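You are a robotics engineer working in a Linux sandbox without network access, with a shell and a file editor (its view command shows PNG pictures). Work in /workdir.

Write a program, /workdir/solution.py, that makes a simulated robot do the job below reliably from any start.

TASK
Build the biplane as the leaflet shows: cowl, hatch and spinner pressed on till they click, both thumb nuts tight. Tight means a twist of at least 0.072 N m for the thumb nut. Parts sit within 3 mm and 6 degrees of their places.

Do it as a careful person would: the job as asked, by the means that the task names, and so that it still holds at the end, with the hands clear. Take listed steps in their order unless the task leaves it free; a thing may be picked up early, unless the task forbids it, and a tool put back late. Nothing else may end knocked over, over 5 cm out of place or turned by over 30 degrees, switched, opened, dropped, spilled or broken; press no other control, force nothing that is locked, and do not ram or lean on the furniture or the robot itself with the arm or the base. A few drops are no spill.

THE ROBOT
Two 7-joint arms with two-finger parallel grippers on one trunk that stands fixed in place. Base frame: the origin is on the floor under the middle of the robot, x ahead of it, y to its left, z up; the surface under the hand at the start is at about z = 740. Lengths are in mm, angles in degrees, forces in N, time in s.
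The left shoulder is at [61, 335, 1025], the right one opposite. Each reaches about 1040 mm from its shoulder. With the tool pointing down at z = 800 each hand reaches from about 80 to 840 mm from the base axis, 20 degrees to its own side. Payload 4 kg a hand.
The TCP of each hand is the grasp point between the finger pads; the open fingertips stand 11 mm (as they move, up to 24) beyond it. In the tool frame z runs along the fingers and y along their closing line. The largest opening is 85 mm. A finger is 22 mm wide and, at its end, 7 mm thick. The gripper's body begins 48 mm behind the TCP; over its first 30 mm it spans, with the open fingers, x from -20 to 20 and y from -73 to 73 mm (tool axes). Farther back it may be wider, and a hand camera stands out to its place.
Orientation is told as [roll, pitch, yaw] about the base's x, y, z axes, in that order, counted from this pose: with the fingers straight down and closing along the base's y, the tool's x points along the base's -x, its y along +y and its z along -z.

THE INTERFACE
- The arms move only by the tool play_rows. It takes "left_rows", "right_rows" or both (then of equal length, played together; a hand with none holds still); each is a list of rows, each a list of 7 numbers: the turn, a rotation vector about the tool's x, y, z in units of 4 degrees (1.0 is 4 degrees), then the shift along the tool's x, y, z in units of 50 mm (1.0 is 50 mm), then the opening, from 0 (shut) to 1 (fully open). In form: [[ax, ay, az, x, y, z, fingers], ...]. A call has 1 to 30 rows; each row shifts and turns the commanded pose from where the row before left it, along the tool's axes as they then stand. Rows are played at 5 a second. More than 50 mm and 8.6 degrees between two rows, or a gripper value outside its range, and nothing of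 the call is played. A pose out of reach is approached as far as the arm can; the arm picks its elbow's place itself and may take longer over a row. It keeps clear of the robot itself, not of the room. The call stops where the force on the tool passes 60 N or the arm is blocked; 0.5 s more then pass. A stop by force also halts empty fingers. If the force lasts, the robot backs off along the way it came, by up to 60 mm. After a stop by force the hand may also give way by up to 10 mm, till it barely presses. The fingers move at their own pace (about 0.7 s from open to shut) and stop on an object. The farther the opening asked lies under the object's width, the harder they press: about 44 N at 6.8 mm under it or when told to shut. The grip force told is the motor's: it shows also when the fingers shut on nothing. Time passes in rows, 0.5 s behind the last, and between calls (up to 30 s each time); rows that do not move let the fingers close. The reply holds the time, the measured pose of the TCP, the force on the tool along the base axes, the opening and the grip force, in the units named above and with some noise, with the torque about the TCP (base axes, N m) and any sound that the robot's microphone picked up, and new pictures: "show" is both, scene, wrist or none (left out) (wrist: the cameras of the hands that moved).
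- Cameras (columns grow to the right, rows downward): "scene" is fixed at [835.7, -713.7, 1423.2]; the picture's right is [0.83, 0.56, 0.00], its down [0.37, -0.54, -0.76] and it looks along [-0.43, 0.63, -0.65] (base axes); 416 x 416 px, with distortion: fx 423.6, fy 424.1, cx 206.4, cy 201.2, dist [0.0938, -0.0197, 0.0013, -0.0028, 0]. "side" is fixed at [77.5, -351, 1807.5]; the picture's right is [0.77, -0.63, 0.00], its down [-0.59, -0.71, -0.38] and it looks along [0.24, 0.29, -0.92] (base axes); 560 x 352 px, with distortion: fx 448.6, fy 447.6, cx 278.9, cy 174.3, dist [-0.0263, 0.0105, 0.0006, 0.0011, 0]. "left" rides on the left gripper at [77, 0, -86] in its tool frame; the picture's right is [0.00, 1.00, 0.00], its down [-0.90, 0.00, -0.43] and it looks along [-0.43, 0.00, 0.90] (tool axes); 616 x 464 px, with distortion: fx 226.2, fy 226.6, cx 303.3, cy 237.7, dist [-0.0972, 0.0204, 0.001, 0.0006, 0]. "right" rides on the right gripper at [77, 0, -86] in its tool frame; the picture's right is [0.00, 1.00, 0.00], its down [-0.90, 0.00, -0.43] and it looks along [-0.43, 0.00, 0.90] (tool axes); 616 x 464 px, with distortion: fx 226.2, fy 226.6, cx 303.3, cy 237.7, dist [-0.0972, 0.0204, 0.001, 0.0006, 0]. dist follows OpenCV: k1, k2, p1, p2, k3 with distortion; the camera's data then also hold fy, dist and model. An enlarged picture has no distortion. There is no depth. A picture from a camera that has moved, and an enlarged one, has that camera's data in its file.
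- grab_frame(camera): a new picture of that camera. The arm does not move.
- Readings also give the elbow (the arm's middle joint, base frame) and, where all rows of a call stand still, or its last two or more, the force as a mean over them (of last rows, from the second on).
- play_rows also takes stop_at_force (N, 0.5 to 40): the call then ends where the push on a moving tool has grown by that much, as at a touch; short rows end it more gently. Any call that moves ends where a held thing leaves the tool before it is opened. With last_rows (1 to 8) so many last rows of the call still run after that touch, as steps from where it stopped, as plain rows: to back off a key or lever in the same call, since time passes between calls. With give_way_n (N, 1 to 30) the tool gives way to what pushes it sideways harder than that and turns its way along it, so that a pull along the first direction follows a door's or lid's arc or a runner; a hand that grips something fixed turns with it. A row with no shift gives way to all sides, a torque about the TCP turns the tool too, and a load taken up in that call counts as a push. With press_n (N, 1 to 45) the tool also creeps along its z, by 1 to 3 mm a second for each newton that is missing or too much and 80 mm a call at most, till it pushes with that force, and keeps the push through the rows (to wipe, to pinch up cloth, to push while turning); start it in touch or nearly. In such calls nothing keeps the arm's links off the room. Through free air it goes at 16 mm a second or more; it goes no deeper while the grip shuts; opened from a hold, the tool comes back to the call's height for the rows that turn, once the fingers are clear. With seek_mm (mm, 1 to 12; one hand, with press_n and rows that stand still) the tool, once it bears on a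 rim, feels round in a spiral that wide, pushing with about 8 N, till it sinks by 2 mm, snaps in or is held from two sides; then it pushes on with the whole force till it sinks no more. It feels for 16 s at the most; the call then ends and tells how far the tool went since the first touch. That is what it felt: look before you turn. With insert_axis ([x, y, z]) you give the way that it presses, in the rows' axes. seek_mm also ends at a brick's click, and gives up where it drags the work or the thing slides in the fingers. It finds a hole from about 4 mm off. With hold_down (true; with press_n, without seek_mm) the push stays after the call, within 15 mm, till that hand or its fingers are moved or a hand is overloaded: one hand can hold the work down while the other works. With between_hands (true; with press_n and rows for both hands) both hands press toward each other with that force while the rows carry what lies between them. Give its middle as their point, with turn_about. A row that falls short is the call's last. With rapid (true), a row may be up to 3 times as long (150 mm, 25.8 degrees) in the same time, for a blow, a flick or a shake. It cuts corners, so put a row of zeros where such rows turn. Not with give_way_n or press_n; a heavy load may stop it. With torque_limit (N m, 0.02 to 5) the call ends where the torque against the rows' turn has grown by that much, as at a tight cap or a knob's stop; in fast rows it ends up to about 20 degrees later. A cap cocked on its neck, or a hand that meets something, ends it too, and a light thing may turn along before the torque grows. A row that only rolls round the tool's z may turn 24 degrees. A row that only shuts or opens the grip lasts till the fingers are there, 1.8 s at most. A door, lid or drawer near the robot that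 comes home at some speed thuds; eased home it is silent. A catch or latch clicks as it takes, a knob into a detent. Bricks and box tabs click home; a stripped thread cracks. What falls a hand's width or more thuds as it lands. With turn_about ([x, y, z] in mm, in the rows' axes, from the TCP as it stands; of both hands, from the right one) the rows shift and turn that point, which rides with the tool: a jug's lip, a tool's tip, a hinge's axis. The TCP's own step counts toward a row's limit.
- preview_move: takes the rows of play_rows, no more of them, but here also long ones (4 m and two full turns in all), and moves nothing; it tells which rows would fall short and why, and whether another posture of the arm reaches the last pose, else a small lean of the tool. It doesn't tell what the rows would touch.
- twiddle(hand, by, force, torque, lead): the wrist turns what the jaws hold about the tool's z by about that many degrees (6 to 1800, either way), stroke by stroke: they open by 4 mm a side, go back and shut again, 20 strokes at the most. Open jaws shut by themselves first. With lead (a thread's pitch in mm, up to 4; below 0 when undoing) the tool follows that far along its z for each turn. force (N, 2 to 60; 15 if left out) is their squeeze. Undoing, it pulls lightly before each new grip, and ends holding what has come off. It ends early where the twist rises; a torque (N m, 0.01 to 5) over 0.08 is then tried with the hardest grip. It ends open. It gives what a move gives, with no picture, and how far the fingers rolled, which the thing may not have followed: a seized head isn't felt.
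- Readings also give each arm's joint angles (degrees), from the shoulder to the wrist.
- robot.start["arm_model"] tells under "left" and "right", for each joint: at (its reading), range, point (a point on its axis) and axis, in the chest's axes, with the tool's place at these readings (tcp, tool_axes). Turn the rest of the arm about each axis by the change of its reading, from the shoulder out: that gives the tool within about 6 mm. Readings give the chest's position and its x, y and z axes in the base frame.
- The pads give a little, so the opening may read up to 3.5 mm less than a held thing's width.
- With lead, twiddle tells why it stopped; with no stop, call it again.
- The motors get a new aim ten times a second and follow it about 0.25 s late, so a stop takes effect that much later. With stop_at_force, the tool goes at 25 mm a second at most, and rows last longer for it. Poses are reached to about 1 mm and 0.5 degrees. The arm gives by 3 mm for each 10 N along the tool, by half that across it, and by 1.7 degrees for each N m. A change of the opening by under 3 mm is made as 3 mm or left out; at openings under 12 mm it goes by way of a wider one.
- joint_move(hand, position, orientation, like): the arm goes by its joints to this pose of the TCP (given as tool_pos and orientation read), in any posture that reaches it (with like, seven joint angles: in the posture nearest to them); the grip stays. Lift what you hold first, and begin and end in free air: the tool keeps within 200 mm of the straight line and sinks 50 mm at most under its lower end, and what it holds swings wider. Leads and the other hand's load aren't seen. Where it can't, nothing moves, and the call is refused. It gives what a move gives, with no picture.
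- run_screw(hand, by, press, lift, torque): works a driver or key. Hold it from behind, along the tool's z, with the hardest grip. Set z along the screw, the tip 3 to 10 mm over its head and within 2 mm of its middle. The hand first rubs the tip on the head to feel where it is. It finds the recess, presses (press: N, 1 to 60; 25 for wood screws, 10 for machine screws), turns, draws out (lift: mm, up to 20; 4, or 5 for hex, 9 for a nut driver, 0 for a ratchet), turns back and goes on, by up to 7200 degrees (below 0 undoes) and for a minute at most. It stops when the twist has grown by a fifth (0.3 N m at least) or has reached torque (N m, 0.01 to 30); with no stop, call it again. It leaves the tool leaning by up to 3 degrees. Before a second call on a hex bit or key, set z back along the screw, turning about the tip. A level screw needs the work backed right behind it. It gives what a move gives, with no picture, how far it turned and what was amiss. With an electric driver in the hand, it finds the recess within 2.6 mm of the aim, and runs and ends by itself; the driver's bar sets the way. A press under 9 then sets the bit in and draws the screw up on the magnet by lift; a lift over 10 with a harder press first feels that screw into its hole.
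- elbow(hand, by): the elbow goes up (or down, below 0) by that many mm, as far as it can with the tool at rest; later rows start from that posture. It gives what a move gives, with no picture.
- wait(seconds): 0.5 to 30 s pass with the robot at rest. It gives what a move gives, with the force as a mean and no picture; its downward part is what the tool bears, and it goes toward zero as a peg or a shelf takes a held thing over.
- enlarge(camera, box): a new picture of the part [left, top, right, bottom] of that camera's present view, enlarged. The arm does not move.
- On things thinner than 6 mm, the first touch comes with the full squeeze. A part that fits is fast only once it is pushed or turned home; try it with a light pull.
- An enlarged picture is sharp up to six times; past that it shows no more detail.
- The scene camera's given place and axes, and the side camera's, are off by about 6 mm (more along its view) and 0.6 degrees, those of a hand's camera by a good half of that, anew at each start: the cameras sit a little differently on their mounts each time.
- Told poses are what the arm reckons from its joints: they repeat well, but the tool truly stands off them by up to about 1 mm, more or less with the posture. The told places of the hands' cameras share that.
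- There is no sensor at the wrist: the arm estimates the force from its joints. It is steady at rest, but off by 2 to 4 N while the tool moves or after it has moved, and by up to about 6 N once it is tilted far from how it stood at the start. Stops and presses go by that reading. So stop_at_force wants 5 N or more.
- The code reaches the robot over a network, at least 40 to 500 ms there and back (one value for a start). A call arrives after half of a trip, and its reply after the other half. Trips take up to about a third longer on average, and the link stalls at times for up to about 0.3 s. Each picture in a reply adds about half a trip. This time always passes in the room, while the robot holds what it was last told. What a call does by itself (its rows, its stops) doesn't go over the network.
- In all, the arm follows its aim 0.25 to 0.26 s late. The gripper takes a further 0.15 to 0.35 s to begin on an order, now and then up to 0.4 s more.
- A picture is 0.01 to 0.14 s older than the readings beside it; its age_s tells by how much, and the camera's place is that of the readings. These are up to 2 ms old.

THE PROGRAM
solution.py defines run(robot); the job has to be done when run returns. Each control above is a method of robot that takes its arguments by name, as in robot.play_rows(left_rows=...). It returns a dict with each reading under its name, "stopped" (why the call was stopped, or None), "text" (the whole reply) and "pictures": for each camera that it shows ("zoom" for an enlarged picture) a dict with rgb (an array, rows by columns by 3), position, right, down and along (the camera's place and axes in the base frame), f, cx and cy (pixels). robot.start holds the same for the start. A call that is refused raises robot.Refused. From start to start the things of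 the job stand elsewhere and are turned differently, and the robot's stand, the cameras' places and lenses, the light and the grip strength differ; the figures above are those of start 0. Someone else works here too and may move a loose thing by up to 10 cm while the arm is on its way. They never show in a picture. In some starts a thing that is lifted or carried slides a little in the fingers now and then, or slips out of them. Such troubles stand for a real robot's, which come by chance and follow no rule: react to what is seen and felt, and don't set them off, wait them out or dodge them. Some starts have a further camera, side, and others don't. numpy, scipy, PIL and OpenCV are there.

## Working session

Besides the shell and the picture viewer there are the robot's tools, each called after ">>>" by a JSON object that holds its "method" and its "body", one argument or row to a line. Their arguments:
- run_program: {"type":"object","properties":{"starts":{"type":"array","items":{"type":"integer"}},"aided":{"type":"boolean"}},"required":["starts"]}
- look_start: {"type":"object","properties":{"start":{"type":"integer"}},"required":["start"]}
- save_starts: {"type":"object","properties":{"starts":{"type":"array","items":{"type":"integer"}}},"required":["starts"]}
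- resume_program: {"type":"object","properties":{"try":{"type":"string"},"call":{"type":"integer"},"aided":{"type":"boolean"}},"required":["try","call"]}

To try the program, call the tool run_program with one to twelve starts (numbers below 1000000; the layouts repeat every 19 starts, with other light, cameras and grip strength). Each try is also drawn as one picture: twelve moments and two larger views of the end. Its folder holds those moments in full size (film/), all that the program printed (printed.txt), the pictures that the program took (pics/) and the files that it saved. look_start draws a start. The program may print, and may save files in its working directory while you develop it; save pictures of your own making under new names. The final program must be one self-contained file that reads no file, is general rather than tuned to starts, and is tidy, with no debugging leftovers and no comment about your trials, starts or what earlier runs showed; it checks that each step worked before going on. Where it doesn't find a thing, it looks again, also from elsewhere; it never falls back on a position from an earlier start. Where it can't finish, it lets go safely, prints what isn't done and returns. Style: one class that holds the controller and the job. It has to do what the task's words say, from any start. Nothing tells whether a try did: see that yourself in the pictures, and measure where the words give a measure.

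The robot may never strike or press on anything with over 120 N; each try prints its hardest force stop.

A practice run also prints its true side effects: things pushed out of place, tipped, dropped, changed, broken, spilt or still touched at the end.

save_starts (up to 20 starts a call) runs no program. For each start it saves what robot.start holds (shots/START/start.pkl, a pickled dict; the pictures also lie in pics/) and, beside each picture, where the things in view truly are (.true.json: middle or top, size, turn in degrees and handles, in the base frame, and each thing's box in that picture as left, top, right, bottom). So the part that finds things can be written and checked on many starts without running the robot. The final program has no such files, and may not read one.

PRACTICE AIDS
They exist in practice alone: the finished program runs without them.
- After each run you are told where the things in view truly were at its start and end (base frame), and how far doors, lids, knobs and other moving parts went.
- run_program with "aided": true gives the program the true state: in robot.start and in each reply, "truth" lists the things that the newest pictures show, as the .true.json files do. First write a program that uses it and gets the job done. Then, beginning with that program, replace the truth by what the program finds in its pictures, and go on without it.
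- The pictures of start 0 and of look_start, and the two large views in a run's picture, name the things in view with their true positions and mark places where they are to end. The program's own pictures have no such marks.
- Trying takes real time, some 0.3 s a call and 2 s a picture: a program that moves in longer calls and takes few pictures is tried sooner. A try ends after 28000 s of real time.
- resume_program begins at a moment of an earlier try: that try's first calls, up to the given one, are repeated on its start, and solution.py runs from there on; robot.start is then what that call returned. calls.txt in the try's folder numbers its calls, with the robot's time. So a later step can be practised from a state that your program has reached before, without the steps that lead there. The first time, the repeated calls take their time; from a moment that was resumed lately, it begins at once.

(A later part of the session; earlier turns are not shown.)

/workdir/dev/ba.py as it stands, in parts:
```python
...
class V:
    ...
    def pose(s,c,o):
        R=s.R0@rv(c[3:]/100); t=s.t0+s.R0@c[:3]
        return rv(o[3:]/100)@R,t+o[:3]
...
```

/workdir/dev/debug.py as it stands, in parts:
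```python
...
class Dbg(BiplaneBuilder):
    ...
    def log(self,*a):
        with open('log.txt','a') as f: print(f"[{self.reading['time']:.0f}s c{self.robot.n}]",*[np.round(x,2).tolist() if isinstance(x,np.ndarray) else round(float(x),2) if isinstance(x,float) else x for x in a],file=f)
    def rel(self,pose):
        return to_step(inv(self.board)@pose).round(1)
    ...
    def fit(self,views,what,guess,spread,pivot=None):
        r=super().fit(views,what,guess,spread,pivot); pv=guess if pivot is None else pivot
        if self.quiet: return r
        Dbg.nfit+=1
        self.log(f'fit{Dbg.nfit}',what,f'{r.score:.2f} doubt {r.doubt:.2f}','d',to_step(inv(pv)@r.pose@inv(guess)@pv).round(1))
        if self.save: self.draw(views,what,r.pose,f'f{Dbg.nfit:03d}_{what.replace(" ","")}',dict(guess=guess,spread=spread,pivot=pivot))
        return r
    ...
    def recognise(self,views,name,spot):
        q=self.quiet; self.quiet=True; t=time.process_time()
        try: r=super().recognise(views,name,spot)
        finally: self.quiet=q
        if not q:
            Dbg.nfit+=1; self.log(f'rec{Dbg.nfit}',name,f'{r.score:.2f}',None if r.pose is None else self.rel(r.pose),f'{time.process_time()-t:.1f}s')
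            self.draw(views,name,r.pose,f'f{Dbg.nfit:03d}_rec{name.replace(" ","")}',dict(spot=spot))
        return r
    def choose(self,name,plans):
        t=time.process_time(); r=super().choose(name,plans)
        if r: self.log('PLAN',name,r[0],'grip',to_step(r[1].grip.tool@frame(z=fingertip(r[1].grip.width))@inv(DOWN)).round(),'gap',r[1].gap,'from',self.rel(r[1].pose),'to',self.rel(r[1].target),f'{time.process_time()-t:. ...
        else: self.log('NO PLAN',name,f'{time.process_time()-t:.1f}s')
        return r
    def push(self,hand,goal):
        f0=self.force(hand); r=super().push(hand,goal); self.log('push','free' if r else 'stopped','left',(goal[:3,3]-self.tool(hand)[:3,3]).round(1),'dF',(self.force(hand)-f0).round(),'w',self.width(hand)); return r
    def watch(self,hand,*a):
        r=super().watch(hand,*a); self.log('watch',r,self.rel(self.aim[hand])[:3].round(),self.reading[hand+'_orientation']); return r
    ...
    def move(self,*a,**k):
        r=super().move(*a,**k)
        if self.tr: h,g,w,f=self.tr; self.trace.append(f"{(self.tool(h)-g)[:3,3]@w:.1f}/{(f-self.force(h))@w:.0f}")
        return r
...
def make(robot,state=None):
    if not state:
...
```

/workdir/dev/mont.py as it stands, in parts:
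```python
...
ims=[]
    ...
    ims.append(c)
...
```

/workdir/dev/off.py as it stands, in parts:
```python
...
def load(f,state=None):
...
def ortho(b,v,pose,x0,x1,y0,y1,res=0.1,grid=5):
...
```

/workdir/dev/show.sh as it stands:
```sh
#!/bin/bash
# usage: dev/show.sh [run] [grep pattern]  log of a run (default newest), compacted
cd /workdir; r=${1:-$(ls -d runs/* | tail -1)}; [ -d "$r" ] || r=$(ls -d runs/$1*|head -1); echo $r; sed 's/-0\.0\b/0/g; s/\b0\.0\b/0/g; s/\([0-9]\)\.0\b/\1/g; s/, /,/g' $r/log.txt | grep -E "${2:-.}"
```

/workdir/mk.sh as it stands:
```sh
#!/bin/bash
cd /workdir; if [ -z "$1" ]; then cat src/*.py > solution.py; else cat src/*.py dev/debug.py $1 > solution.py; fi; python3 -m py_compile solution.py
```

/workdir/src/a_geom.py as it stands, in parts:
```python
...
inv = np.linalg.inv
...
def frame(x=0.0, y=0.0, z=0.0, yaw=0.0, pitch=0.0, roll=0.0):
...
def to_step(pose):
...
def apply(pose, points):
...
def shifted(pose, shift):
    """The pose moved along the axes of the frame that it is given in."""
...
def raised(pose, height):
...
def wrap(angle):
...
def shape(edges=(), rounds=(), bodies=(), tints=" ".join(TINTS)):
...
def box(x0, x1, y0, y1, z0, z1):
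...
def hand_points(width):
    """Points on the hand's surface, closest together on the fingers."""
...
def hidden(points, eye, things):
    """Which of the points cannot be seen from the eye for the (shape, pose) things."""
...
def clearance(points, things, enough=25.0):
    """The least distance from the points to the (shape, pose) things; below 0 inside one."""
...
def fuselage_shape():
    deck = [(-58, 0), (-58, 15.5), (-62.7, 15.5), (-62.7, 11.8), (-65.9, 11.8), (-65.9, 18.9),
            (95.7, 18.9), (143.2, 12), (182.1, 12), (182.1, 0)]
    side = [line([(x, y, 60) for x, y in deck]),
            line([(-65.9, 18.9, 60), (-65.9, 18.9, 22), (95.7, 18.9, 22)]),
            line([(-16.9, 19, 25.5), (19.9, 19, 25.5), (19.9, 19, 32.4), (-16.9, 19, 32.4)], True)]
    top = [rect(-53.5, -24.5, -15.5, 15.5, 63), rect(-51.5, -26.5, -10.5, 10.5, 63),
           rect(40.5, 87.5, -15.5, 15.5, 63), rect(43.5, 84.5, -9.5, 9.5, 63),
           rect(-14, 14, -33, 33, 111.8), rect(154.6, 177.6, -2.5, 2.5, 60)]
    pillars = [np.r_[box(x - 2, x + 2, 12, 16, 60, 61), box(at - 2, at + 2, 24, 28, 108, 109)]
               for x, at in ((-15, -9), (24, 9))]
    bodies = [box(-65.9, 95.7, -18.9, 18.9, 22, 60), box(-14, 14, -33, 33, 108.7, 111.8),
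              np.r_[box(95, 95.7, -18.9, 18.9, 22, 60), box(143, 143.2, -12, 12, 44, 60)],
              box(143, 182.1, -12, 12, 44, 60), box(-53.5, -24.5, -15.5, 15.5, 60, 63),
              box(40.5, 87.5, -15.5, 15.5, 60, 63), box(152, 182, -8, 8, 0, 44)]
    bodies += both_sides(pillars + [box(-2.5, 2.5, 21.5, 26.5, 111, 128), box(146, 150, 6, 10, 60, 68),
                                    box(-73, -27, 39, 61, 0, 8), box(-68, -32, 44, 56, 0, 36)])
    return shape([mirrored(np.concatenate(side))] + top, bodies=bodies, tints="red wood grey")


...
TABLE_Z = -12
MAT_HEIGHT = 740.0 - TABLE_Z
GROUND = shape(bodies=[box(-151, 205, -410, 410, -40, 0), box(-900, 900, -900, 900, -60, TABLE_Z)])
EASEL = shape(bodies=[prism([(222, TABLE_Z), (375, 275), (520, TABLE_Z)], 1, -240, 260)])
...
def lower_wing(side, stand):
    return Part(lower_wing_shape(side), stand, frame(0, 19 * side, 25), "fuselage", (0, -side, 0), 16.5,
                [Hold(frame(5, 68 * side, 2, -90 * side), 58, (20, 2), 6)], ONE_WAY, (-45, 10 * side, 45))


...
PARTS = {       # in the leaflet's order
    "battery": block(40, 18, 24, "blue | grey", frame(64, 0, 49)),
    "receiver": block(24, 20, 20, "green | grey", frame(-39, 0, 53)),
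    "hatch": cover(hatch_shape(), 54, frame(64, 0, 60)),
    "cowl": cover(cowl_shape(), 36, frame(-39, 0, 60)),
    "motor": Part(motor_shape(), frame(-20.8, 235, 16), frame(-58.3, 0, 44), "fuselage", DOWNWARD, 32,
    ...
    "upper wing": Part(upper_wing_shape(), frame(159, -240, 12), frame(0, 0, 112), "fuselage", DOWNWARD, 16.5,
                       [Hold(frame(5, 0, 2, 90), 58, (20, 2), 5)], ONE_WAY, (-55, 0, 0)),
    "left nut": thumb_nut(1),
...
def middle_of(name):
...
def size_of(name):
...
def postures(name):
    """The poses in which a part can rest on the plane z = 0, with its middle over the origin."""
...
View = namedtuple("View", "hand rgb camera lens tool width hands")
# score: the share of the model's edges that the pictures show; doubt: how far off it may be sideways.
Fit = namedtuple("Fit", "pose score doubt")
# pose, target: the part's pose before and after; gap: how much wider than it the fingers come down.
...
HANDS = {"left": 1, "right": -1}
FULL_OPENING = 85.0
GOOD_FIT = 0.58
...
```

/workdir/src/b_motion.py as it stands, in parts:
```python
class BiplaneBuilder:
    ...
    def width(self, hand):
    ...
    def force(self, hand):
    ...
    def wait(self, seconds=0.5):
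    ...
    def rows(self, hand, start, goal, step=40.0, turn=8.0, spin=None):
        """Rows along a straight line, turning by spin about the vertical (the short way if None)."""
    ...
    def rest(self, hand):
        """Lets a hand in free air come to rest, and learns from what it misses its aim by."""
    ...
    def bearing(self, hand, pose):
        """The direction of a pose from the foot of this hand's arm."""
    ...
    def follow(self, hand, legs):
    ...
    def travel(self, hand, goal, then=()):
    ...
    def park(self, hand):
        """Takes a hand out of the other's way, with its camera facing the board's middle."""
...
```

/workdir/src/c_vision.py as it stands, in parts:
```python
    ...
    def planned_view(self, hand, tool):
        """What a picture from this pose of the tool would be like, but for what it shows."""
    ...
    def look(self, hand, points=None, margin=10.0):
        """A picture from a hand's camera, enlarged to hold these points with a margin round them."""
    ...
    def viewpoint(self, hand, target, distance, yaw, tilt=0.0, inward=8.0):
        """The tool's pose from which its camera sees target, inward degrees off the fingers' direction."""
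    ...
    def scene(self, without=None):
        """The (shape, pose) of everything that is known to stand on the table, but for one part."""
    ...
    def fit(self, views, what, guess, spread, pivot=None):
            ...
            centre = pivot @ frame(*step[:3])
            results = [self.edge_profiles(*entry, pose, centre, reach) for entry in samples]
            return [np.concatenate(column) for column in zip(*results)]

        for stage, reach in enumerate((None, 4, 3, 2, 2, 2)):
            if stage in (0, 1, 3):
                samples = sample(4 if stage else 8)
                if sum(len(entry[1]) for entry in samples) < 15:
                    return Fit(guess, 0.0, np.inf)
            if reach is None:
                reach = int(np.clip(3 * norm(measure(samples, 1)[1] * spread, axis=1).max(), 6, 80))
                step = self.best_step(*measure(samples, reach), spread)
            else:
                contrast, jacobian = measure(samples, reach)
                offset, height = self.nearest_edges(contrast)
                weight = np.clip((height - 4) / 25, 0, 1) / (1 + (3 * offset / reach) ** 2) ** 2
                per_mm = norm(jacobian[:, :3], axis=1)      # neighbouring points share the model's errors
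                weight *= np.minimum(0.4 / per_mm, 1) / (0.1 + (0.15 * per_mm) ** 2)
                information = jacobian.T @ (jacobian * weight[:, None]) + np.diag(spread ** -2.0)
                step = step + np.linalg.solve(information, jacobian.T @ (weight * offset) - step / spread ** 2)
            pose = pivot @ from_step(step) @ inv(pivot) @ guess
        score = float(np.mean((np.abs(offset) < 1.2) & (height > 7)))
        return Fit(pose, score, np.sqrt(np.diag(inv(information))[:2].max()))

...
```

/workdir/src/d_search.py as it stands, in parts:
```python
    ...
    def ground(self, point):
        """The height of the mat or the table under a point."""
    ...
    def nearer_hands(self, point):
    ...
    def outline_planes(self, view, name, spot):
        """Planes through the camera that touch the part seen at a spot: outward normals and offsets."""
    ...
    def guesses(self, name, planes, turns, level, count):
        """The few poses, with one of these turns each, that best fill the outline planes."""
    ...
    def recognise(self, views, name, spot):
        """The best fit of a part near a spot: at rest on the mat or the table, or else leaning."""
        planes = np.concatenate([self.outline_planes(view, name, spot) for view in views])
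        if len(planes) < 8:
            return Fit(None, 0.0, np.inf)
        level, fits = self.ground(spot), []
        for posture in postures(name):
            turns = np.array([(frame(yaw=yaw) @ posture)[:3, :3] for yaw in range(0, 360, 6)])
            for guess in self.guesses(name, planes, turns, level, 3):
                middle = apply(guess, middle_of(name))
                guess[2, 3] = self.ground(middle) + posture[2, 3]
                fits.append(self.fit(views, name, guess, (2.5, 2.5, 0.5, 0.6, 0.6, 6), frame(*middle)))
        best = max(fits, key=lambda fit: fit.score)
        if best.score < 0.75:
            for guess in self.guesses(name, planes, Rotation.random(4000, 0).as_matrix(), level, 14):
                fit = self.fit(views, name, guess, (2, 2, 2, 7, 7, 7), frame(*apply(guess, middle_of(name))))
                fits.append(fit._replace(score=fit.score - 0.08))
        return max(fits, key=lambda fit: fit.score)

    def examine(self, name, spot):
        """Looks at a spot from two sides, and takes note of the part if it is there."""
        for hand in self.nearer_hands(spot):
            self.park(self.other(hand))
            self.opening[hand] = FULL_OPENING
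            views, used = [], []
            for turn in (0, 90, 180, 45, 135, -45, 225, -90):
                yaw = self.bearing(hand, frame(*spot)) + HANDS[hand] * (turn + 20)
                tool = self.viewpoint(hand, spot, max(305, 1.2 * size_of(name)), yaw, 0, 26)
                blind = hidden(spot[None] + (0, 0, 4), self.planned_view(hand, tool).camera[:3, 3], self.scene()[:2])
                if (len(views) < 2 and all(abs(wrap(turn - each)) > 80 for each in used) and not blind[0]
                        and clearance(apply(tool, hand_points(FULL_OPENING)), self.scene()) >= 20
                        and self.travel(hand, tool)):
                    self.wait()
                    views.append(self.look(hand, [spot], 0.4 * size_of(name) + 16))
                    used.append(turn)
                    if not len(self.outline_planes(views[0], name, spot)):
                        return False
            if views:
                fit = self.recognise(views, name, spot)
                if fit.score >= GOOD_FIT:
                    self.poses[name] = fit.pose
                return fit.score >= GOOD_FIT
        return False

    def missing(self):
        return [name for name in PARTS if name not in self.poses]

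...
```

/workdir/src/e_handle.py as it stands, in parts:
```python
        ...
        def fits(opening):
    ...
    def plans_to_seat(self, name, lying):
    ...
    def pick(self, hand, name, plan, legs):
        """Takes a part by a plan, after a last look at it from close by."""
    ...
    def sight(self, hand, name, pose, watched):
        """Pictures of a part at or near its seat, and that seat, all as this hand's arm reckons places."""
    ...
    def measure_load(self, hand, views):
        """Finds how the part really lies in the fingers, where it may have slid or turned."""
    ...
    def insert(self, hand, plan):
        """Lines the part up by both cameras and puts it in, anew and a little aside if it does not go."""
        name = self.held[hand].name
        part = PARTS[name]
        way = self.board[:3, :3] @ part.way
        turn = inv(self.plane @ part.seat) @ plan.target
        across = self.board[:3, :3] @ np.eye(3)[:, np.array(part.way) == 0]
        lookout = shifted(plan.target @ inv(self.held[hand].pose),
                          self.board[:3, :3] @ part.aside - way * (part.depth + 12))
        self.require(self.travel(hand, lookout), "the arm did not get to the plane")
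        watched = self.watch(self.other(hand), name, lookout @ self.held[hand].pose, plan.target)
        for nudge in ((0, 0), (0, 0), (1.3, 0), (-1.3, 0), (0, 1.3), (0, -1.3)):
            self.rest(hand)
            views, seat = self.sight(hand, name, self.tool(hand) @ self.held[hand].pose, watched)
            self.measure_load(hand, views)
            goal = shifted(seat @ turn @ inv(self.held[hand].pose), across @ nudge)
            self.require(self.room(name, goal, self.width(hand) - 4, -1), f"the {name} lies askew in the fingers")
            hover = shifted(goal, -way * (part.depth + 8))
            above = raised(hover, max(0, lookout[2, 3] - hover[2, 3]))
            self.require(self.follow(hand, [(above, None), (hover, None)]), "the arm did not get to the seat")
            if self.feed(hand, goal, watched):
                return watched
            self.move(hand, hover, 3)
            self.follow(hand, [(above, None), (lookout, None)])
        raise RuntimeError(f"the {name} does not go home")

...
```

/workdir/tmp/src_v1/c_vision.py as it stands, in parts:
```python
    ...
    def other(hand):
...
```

View /workdir/tmp/m.png

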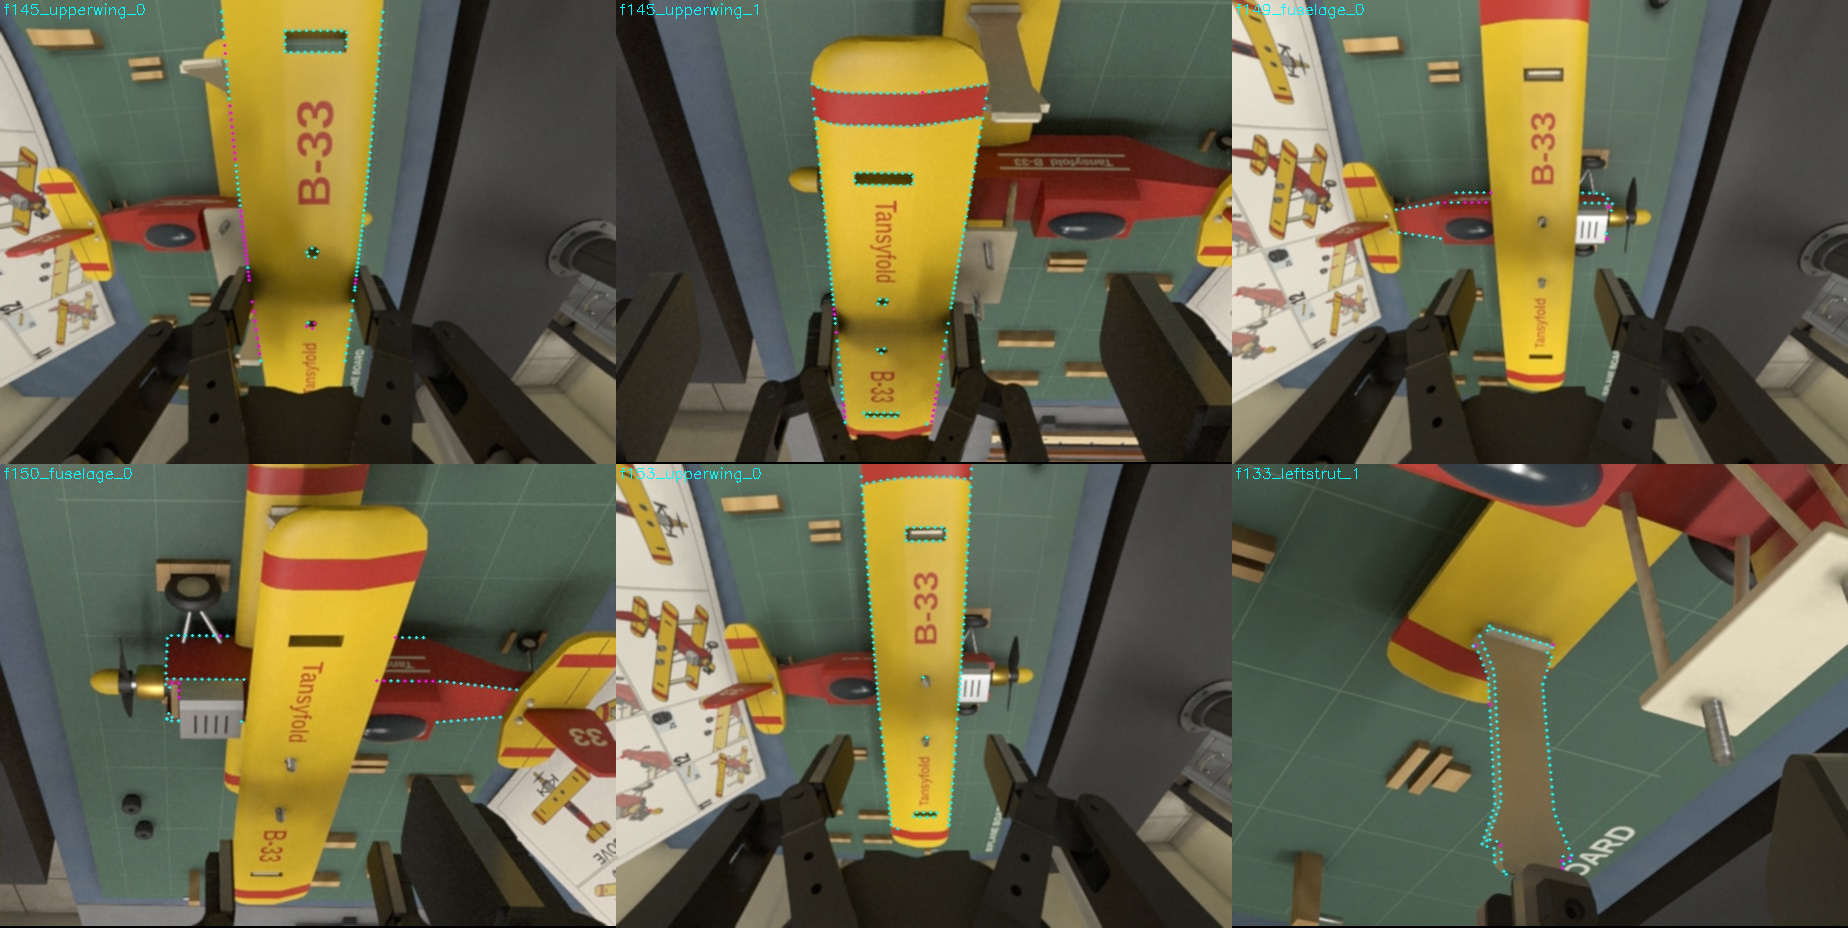

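```bash
cd /workdir && cat > dev/t2.py <<'E'
exec(open('/workdir/dev/off.py').read())
np.set_printoptions(suppress=True,precision=2,linewidth=150)
r='runs/024_start0/'
for n in (143,144,146,147,154,155,157,158,160,161,169,170):
    b,d=load(glob.glob(r+f'f{n}_*.pkl')[0]); F=d['pose']
    out=[]
    for s in ('left','right'):
        nm=s+' strut'; g=F@inv(b.plane)@b.poses[nm]
        f=b.fit(d['views'],nm,g,(1,1,.7,1,1,1))
        w=b.fit(d['views'],s+' wing',F@inv(b.plane)@b.poses[s+' wing'],(1,.5,.3,1,.5,1))
        out+=[s,f'{f.score:.2f}',apply(inv(F)@f.pose,(0,0,86)).round(1),'wing',f'{w.score:.2f}',to_step(inv(F@PARTS[s+' wing'].seat)@w.pose).round(1)]
    print(n,*out)
b,d=load(glob.glob(r+'f149_*.pkl')[0]); v=d['views'][0]; f=b.fit([v],'upper wing',b.poses['upper wing'],(1,1,1,1,1,1)); print(f.score,to_step(inv(d['pose'])@f.pose))
a=ortho(b,v,f.pose@frame(z=8),-20,20,-120,-96,0.06); c=ortho(b,v,f.pose@frame(z=8),-20,20,12-48,36-48,0.06)
b,d=load(glob.glob(r+'f150_*.pkl')[0]); v=d['views'][0]; f=b.fit([v],'upper wing',b.poses['upper wing'],(1,1,1,1,1,1)); print(f.score,to_step(inv(d['pose'])@f.pose))
e=ortho(b,v,f.pose@frame(z=8),-20,20,96,120,0.06)
b,d=load(glob.glob(r+'f145_*.pkl')[0]); v=d['views'][0]; g=ortho(b,v,d['pose']@frame(z=8),-20,20,-120,-96,0.06)
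cv2.imwrite('tmp/m.png',np.vstack([np.hstack([a,c]),np.hstack([e,g])]))
E
python3 dev/t2.py
```

```text
143 left 0.00 [ -0.7 110.5 115.9] wing 0.00 [-0.1  0.4  0.9 -1.2 -0.7 -0.1] right 0.91 [  -0.  -109.3  117.5] wing 0.97 [-0.1  0.2  0.3  1.  -0.5 -0.3]
144 left 0.84 [  0.7 109.5 116.3] wing 0.85 [ 0.1  0.5  0.8 -0.7 -0.6  0.3] right 0.00 [   0.3 -110.   117.5] wing 0.00 [-1.1 -0.1  0.2  1.  -0.4  0. ]
146 left 0.00 [ -0.7 110.5 115.9] wing 0.00 [-0.1  0.4  0.9 -1.2 -0.7 -0.1] right 0.92 [  -0.1 -109.4  117.5] wing 1.00 [ 0.   0.3  0.3  1.3 -0.4 -0.1]
147 left 0.89 [  0.8 109.5 116.2] wing 0.96 [ 0.2  0.4  0.8 -0.  -0.4  0.4] right 0.00 [   0.3 -110.   117.5] wing 0.00 [-1.1 -0.1  0.2  1.  -0.4  0. ]
154 left 0.00 [ -0.7 110.5 115.9] wing 0.00 [-0.1  0.4  0.9 -1.2 -0.7 -0.1] right 0.98 [  -0.3 -109.5  117.4] wing 0.97 [-0.1  0.2  0.3  1.1 -0.5 -0.3]
155 left 0.88 [  1.2 109.5 116.2] wing 0.94 [ 0.3  0.3  0.8  0.2 -0.3  0.3] right 0.00 [   0.3 -110.   117.5] wing 0.00 [-1.1 -0.1  0.2  1.  -0.4  0. ]
157 left 0.00 [ -0.7 110.5 115.9] wing 0.00 [-0.1  0.4  0.9 -1.2 -0.7 -0.1] right 0.98 [  -0.3 -109.3  117.4] wing 0.97 [-0.1  0.1  0.3  0.8 -0.5 -0.3]
158 left 0.88 [  1.5 109.6 116.3] wing 0.94 [ 0.3  0.3  0.8  0.  -0.3  0.1] right 0.00 [   0.3 -110.   117.5] wing 0.00 [-1.1 -0.1  0.2  1.  -0.4  0. ]
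160 left 0.00 [ -0.7 110.5 115.9] wing 0.00 [-0.1  0.4  0.9 -1.2 -0.7 -0.1] right 0.98 [  -0.6 -108.5  117.4] wing 0.97 [-0.1  0.5  0.3  1.7 -0.4 -0.3]
161 left 0.89 [  1.2 109.6 116.2] wing 0.75 [ 0.2  0.6  0.8 -1.  -0.6  0. ] right 0.00 [   0.3 -110.   117.5] wing 0.00 [-1.1 -0.1  0.2  1.  -0.4  0. ]
169 left 0.00 [ -0.7 110.5 115.9] wing 0.00 [-0.1  0.4  0.9 -1.2 -0.7 -0.1] right 0.96 [  -0.4 -109.   117.4] wing 1.00 [-0.1  0.4  0.3  1.4 -0.4 -0.2]
170 left 0.86 [  0.8 109.6 116.2] wing 0.86 [ 0.1  0.6  0.8 -1.1 -0.6  0.1] right 0.00 [   0.3 -110.   117.5] wing 0.00 [-1.1 -0.1  0.2  1.  -0.4  0. ]
0.996078431372549 [  0.06   0.18 113.34   1.67  -0.57   0.25]
0.9733727810650887 [ -0.02   0.47 114.25   1.85  -0.31   0.49]
```

View /workdir/tmp/m.png

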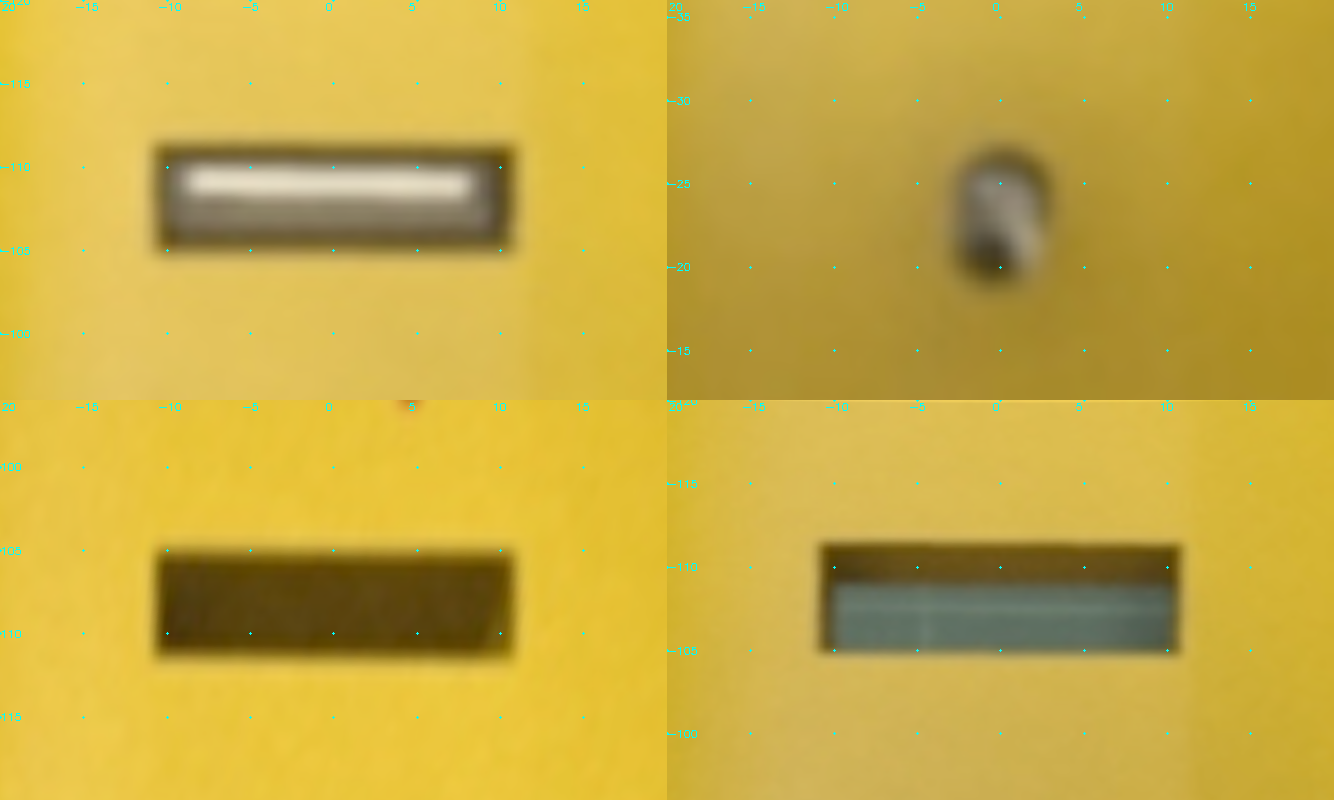

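```bash
cd /workdir && r=runs/024_start0; python3 dev/mont.py tmp/m.png 4 0.75 $r/f011*.jpg $r/f029*.jpg $r/f012*_?.jpg $r/f018*_?.jpg $r/f024*_?.jpg $r/f022*_0.jpg $r/f023*_0.jpg $r/f094*_?.jpg
```

```text
(no output)
```

View /workdir/tmp/m.png

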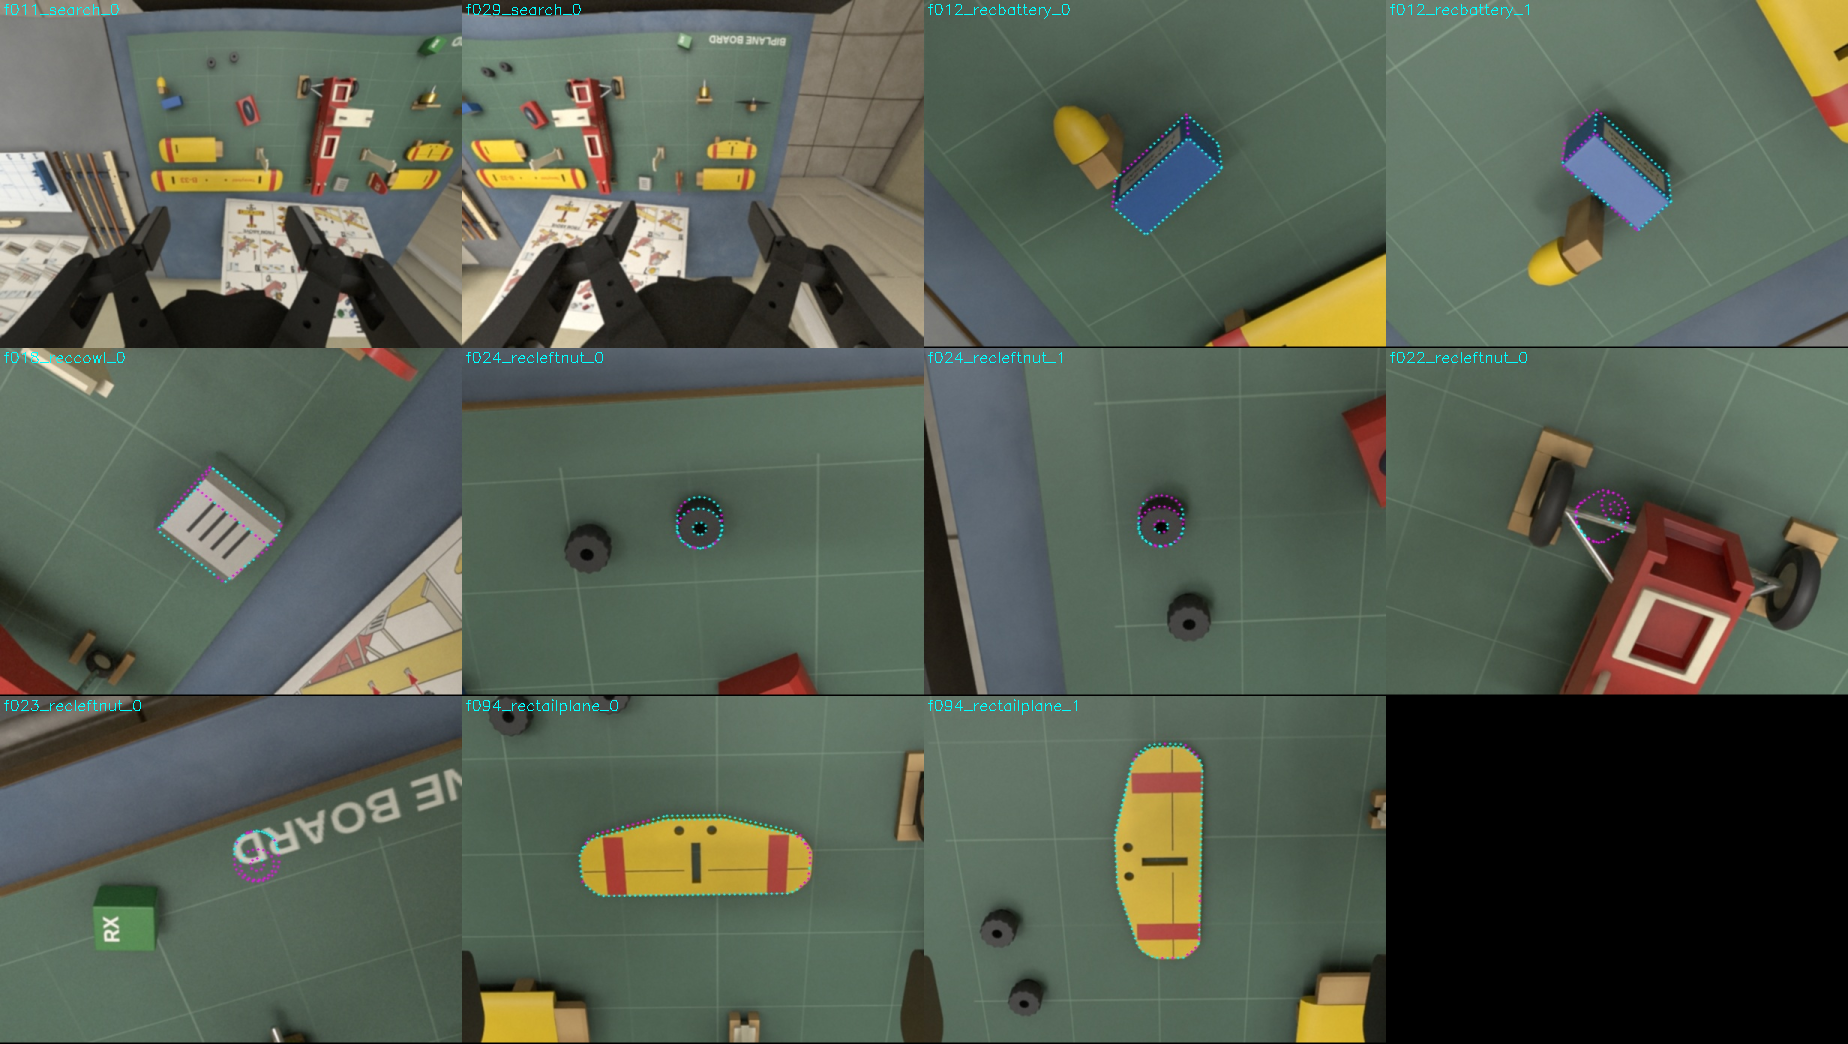

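```bash
cd /workdir && python3 - <<'E'
def sub(f,a,b):
    s=open(f).read(); assert s.count(a)==1,(f,a,s.count(a)); open(f,'w').write(s.replace(a,b))
A,C,D,E_='src/a_geom.py','src/c_vision.py','src/d_search.py','src/e_handle.py'
sub(A,'''# score: the share of the model's edges that the pictures show; doubt: how far off it may be sideways.
Fit = namedtuple("Fit", "pose score doubt")''','''# score: the share of the model's edge points that the pictures show; support: how many more they show
# than not; doubt: how far off it may be sideways.
Fit = namedtuple("Fit", "pose score support doubt", defaults=(0.0, -np.inf, np.inf))''')
sub(C,"return Fit(guess, 0.0, np.inf)","return Fit(guess)")
sub(C,'''        score = float(np.mean((np.abs(offset) < 1.2) & (height > 7)))
        return Fit(pose, score, np.sqrt(np.diag(inv(information))[:2].max()))''','''        shown = (np.abs(offset) < 1.2) & (height > 7)
        return Fit(pose, shown.mean(), np.sum(2 * shown - 1), np.sqrt(np.diag(inv(information))[:2].max()))''')
sub(D,"return Fit(None, 0.0, np.inf)","return Fit(None)")
s=open(D).read(); a=s.index("        level, fits = self.ground(spot), []"); b=s.index("    def examine")
s=s[:a]+'''        level, fits = self.ground(spot), []

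        def judge(guess, spread):
            """The fit to all pictures, scored in each by itself: they may disagree by a millimetre."""
            middle = frame(*apply(guess, middle_of(name)))
            pose = self.fit(views, name, guess, spread, middle).pose
            apart = [self.fit([view], name, pose, (0.6, 0.6, 0.3, 0.3, 0.3, 0.6), middle) for view in views]
            return Fit(pose, np.mean([fit.score for fit in apart]), np.mean([fit.support for fit in apart]))

        for posture in postures(name):
            turns = np.array([(frame(yaw=yaw) @ posture)[:3, :3] for yaw in range(0, 360, 6)])
            for guess in self.guesses(name, planes, turns, level, 4):
                guess[2, 3] = self.ground(apply(guess, middle_of(name))) + posture[2, 3]
                fits.append(judge(guess, (2.5, 2.5, 0.5, 0.6, 0.6, 6)))
        if max(fits, key=lambda fit: fit.support).score < 0.8:
            for guess in self.guesses(name, planes, Rotation.random(4000, 0).as_matrix(), level, 14):
                fit = judge(guess, (2, 2, 2, 7, 7, 7))
                fits.append(fit._replace(score=fit.score - 0.05, support=fit.support * 0.85))
        return max(fits, key=lambda fit: fit.support)

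'''+s[b:]
open(D,'w').write(s)
sub(A,"box(-73, -27, 39, 61, 0, 8), box(-68, -32, 44, 56, 0, 36)])","box(-73, -27, 39, 61, 0, 8), box(-68, -32, 44, 56, 0, 36),\n                                    np.r_[box(-62, -36, 0, 19, 20, 26), box(-52, -48, 44, 45, 16, 20)]])")
E
cat > dev/t3.py <<'E'
exec(open('/workdir/dev/off.py').read())
np.set_printoptions(suppress=True,precision=2,linewidth=150)
for f in sys.argv[1:]:
    b,d=load(f); t=time.time(); r=b.recognise(d['views'],d['what'],d['spot'])
    print(f[5:-4],len(d['views']),f'{r.score:.2f} {r.support:.0f}',None if r.pose is None else b.rel(r.pose),f'{time.time()-t:.1f}s')
E
python3 dev/t3.py runs/024_start0/*_rec*.pkl
```

```text
024_start0/f012_recbattery 2 0.81 107 [ -22.4 -326.8    0.3    0.2   -0.1  -77.3] 2.1s
024_start0/f014_recreceiver 2 0.91 105 [-128.9  195.8    0.1   -0.2    0.2 -111. ] 1.7s
024_start0/f016_rechatch 2 0.96 388 [  -0.7 -166.3    0.2   -0.1   -0.3   22.4] 2.2s
024_start0/f018_reccowl 1 0.56 63 [182.2  86.8  -8.  -14.3 -30.1 174.9] 1.9s
024_start0/f019_reccowl 2 0.30 -24 [-199.8 -277.2   14.7  -22.7  112.5  -14.7] 3.9s
024_start0/f020_reccowl 2 0.00 -inf None 0.3s
024_start0/f022_recleftnut 2 0.00 -inf None 0.2s
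024_start0/f023_recleftnut 2 0.37 -13 [-143.   251.4   -1.2    2.5   73.    41. ] 2.1s
024_start0/f024_recleftnut 2 0.76 58 [-103.3 -196.6    0.4    0.    -0.    -0.5] 2.1s
024_start0/f026_recrightnut 2 0.00 -inf None 0.2s
024_start0/f027_recrightnut 2 0.35 -16 [-131.6  255.6    2.9   65.9  -88.5  -24.3] 2.0s
024_start0/f028_recrightnut 2 0.77 58 [ -94.4 -241.9    0.3    0.    -0.   143.6] 2.3s
024_start0/f030_reccowl 2 0.93 294 [176.5  88.2   0.7  -0.   -0.4 172.8] 1.9sTraceback (most recent call last):
  File "/workdir/dev/t3.py", line 4, in <module>
    b,d=load(f); t=time.time(); r=b.recognise(d['views'],d['what'],d['spot'])
                                                                   ~^^^^^^^^
KeyError: 'spot'
```

```bash
cd /workdir && python3 - <<'E'
def sub(f,a,b):
    s=open(f).read(); assert s.count(a)==1,(f,a,s.count(a)); open(f,'w').write(s.replace(a,b))
A,C,D,E_='src/a_geom.py','src/c_vision.py','src/d_search.py','src/e_handle.py'
s=open(D).read(); a=s.index("    def examine"); b=s.index("    def missing")
s=s[:a]+'''    def look_round(self, spot, size):
        """Pictures of a spot from one side after another."""
        used = []
        for hand, turn in product(self.nearer_hands(spot), (0, 90, 180, 45, 135, -45, 225, -90)):
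            yaw = self.bearing(hand, frame(*spot)) + HANDS[hand] * (turn + 20)
            tool = self.viewpoint(hand, spot, max(305, 1.2 * size), yaw, 0, 26)
            blind = hidden(spot[None] + (0, 0, 4), self.planned_view(hand, tool).camera[:3, 3], self.scene()[:2])
            if (all(abs(wrap(yaw - each)) > 60 for each in used) and not blind[0]
                    and clearance(apply(tool, hand_points(FULL_OPENING)), self.scene()) >= 20):
                self.park(self.other(hand))
                self.opening[hand] = FULL_OPENING
                if self.travel(hand, tool):
                    self.wait()
                    used.append(yaw)
                    yield self.look(hand, [spot], 0.4 * size + 16)

    def examine(self, name, spot):
        """Looks at a spot from two sides, and takes note of the part if it is there."""
        views = []
        for view in islice(self.look_round(spot, size_of(name)), 2):
            views.append(view)
            if not len(self.outline_planes(views[0], name, spot)):
                return False
        fit = self.recognise(views, name, spot) if views else Fit(None)
        if fit.score >= GOOD_FIT + 0.05:
            self.poses[name] = fit.pose
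        return name in self.poses

'''+s[b:]
open(D,'w').write(s)
sub('dev/debug.py',"_rec{name","_R{name")
# ground, wing holds
sub(A,"GROUND = shape(bodies=[box(-151, 205, -410, 410, -40, 0), box(-900, 900, -900, 900, -60, TABLE_Z)])",
 "# A little under the mat and the table, which the fingertips may brush.\nGROUND = shape(bodies=[box(-151, 205, -410, 410, -40, -1.5), box(-900, 900, -900, 900, -60, TABLE_Z - 1.5)])")
sub(A,"58, (20, 2), 6)]","58, (20, 2), 6.2)]")
sub(A,"58, (20, 2), 5)]","58, (20, 2), 6.2)]")
sub(E_,"self.width(hand) - 4, -1)","self.width(hand) - 4, -2.5)")
E
python3 dev/t3.py $(ls runs/024_start0/*_rec*.pkl | grep -v _receiver | tail -n +14)
cat > dev/r3.py <<'E'
def run(robot):
    b=make(robot,'/workdir/runs/024_start0/state_701.pkl'); name='upper wing'
    hand,plan,legs=b.choose(name,b.plans_to_seat(name,b.poses[name])); b.pick(hand,name,plan,legs)
    part=PARTS[name]; way=np.array([0,0,-1.]); turn=inv(b.plane@part.seat)@plan.target
    lookout=shifted(plan.target@inv(b.held[hand].pose),np.array([-62,35,0])-way*(part.depth+12))
    b.travel(hand,lookout); watched=b.watch(b.other(hand),name,lookout@b.held[hand].pose,plan.target)
    for nudge in ((0,0),(1.5,0),(-1.2,1.2),(0,-2)):
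        b.rest(hand); views,seat=b.sight(hand,name,b.tool(hand)@b.held[hand].pose,watched); b.measure_load(hand,views)
        goal=shifted(seat@turn@inv(b.held[hand].pose),(*nudge,0)); hover=raised(goal,part.depth+8); above=raised(hover,lookout[2,3]-hover[2,3])
        b.follow(hand,[(above,None),(hover,None)])
        for d in (5,2): b.rest(hand); b.move(hand,raised(goal,part.depth+d),2)
        b.rest(hand); b.push(hand,raised(goal,-4))
        r=b.robot.play_rows(**{hand+'_rows':b.rows(hand,b.aim[hand],b.aim[hand])*3},press_n=12,seek_mm=4); b.reading=r
        b.log(r['text'][:500]); b.wait(); b.log('after seek',to_step(inv(goal)@b.tool(hand)),b.force(hand))
        b.aim[hand]=b.tool(hand)
        vs=[b.look(h) for h in HANDS]; f=b.fit(vs,name,b.tool(hand)@b.held[hand].pose,(1,1,1,2,1,1)); b.log('wing',to_step(inv(seat)@f.pose))
        b.move(hand,raised(b.aim[hand],hover[2,3]-b.aim[hand][2,3]),3); b.follow(hand,[(raised(b.aim[hand],4),None),(lookout,None)])
E
./mk.sh dev/r3.py; cp runs/024_start0/calls.txt tmp/; sed -n '700,703p' tmp/calls.txt | cut -c1-150
```

```text
024_start0/f094_rectailplane 2 0.98 356 [ -34.7 -161.3   -0.2   -0.3   -0.1   -0. ] 1.7s
024_start0/f097_rectailplane 2 0.94 350 [ -35.  -161.     0.5   -0.     0.1   -0. ] 1.5s
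024_start0/f172_recupperwing 2 0.99 233 [-104.8  340.1    0.4    0.    -1.1    0.2] 1.2s
024_start0/f174_recupperwing 2 1.00 237 [-103.6  339.3    0.2    0.    -1.3   -0.4] 1.2s
024_start0/f177_recupperwing 2 1.00 206 [-100.5  339.5    0.6   -0.    -1.4   -0.6] 1.1s
024_start0/f181_recupperwing 2 1.00 237 [-105.5  338.8   -0.1   -0.    -0.9   -0.5] 1.1s
024_start0/f183_recupperwing 2 1.00 202 [-105.4  339.8    0.1    0.1   -1.2   -0.5] 1.1s
024_start0/f185_recupperwing 2 1.00 202 [-105.6  339.7    0.2    0.    -1.2   -0.5] 0.9s
024_start0/f188_recupperwing 2 1.00 204 [-102.   339.5    0.3   -0.    -1.5   -0.4] 1.1s
700 1092.1 s enlarge
701 1092.3 s enlarge
702 1092.9 s preview_move
703 1096.5 s play_rows
```

>>> {"method": "resume_program", "body": {
  "try": "024_start0",
  "call": 701
}}

```text
start 0: the program crashed; ended at 1154 s after 35 calls; force stops 0; side effects: biplane wing upper is still touched; picture: runs/025_start0/film.png
truly, at the start (base frame, mm): lower wing middle [543.0, 232.0, 768.0], turned -90.0 degrees; lower wing middle [463.0, -361.0, 768.0], turned -90.0 degrees; wing strut middle [476.0, 70.0, 799.0], turned -90.0 degrees; wing strut middle [476.0, -200.0, 799.0], turned -90.0 degrees; upper wing middle [543.0, -305.0, 768.0], turned -90.0 degrees; tailplane middle [464.0, 240.0, 766.0], turned -90.0 degrees; tail fin middle [545.0, 114.0, 781.0], turned -90.0 degrees; micro receiver middle [249.0, 130.0, 762.0], turned 160.0 degrees; two-cell battery middle [358.0, -392.0, 764.0], turned -167.0 degrees; nose motor middle [337.0, 170.0, 768.0], turned -90.0 degrees; small propeller middle [359.0, 270.0, 782.0], turned -90.0 degrees; thumb nut middle [276.0, -262.0, 758.0], turned 121.0 degrees; thumb nut middle [285.0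, -307.0, 758.0], turned 47.0 degrees; top cowl middle [555.0, 23.0, 761.0], turned -97.0 degrees; canopy hatch middle [378.0, -231.0, 766.0], turned -68.0 degrees; spinner cone middle [319.0, -405.0, 781.0], turned -90.0 degrees
truly, at the end (base frame, mm): lower wing middle [387.0, 7.0, 777.0], turned -96.0 degrees; lower wing middle [369.0, -145.0, 786.0], turned -98.0 degrees; wing strut middle [386.0, 43.0, 818.0], turned -96.0 degrees; wing strut middle [360.0, -174.0, 831.0], turned -98.0 degrees; upper wing middle [319.0, -24.0, 893.0], turned -90.0 degrees; tailplane middle [537.0, -83.0, 815.0], turned -96.0 degrees; tail fin middle [542.0, -83.0, 835.0], turned -96.0 degrees; micro receiver middle [336.0, -62.0, 818.0], turned -96.0 degrees; two-cell battery middle [438.0, -73.0, 815.0], turned 84.0 degrees; nose motor middle [295.0, -59.0, 799.0], turned -96.0 degrees; small propeller middle [283.0, -58.0, 799.0], turned -96.0 degrees; thumb nut middle [276.0, -262.0, 758.0], turned 121.0 degrees; thumb nut middle [285.0, -307.0, 758.0], turned 47.0 degrees; top cowl middle [336.0, -62.0, 824.0], turned 84.0 degrees; canopy hatch middle [438.0, -72.0, 827.0], turned -96.0 degrees; spinner cone middle [270.0, -56.0, 799.0], turned -96.0 degrees
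Traceback (most recent call last):
  File "solution.py", line 1645, in run
    b.rest(hand); views,seat=b.sight(hand,name,b.tool(hand)@b.held[hand].pose,watched); b.measure_load(hand,views)
                             ~~~~~~~^^^^^^^^^^^^^^^^^^^^^^^^^^^^^^^^^^^^^^^^^^^^^^^^^^
  File "solution.py", line 1320, in sight
    self.require(any(sure), f"the {onto} is not to be seen in its place")
    ~~~~~~~~~~~~^^^^^^^^^^^^^^^^^^^^^^^^^^^^^^^^^^^^^^^^^^^^^^^^^^^^^^^^^
  File "solution.py", line 541, in require
    raise RuntimeError(complaint)
RuntimeError: the fuselage is not to be seen in its place
```

```bash
cd /workdir; dev/show.sh | cut -c1-600; r=runs/025_start0; python3 dev/mont.py tmp/m.png 3 1 $(ls $r/f*.jpg | head -9 | tail -8)
```

```text
runs/025_start0
[1096s c705] PLAN upper wing right grip [5,0,-4,0,0,90] gap 16 from [159,-240,12,0,0,0] to [1.2,1.9,112,0,0,0.1] 0.4s
[1102s c708] fit1 upper wing 1.00 doubt 0.11 d [-1,0.1,0.4,-0.2,-0.2,0]
[1108s c711] fingers right 0 -> 58.1 43.9
[1116s c716] watch True [-56,202,248] [0.1,-21.9,-89.6]
[1117s c719] fit2 fuselage 0.90 doubt 0.17 d [-0.6,-0.1,0.1,-0.1,-0.3,0]
[1117s c719] fit3 fuselage 0.85 doubt 0.61 d [0,0.5,0.4,-0.1,-0.2,-0.2]
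[1117s c719] fit4 upper wing 0.97 doubt 0.10 d [-0.2,0.2,-0.4,-0.2,-0.5,0.2]
[1130s c727] push stopped left [-0.1,-0.4,-4.8] dF [-1,0,0] w 58.1
   c728 play_rows {'the right tool went since the first touch': '[-3.1,4.3,1.9]'}
[1148s c728] time: 1147.7
left_tool_pos: [323.9,136.8,999.9]
left_orientation: [0.1,-21.9,-89.6]
left_ft_force: [1.2,0.3,0.2]
left_mean force: [1.21,0.22,0.19]
left_ft_torque: [0.06,0.19,-0.35]
left_grip_width: 85.3
left_gripper_force: 0.1
left_joint angles: [-21.3,1.7,-38,119,-24.3,55.5,-93.8]
left_elbow: [65.1,339.1,1444.9]
right_tool_pos: [382.1,-58.7,881]
right_orientation: [-0.5,2.3,89]
right_ft_force: [5.1,-8.7,7.3]
right_mean force: [0.37,-2.8,6.32]
right_ft_torque: [
[1149s c729] after seek [-4.85,3.24,-2.38,-0.09,1.6,1.28] [5.1,-8.6,7.3]
[1149s c731] fit5 upper wing 0.98 doubt 0.10 d [0.6,-0.3,-0.3,-0.1,-0.4,0.1]
[1149s c731] wing [-2.72,4.24,2.04,-1.74,-0.34,-1.21]
[1154s c736] fit6 fuselage 0.46 doubt 0.23 d [-3.1,0.7,-0.1,0,0,-0.3]
[1154s c736] fit7 fuselage 0.43 doubt 0.77 d [-2.1,0,0.1,0.1,-0.2,-0.4]
[1154s c736] fit8 fuselage 0.58 doubt 0.40 d [-4.5,-9.5,-0.1,0.1,-0.2,-3.3]
[1154s c736] fit9 fuselage 0.68 doubt 0.80 d [-4,-6.5,0.7,-0.3,-0.2,-4.4]
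```

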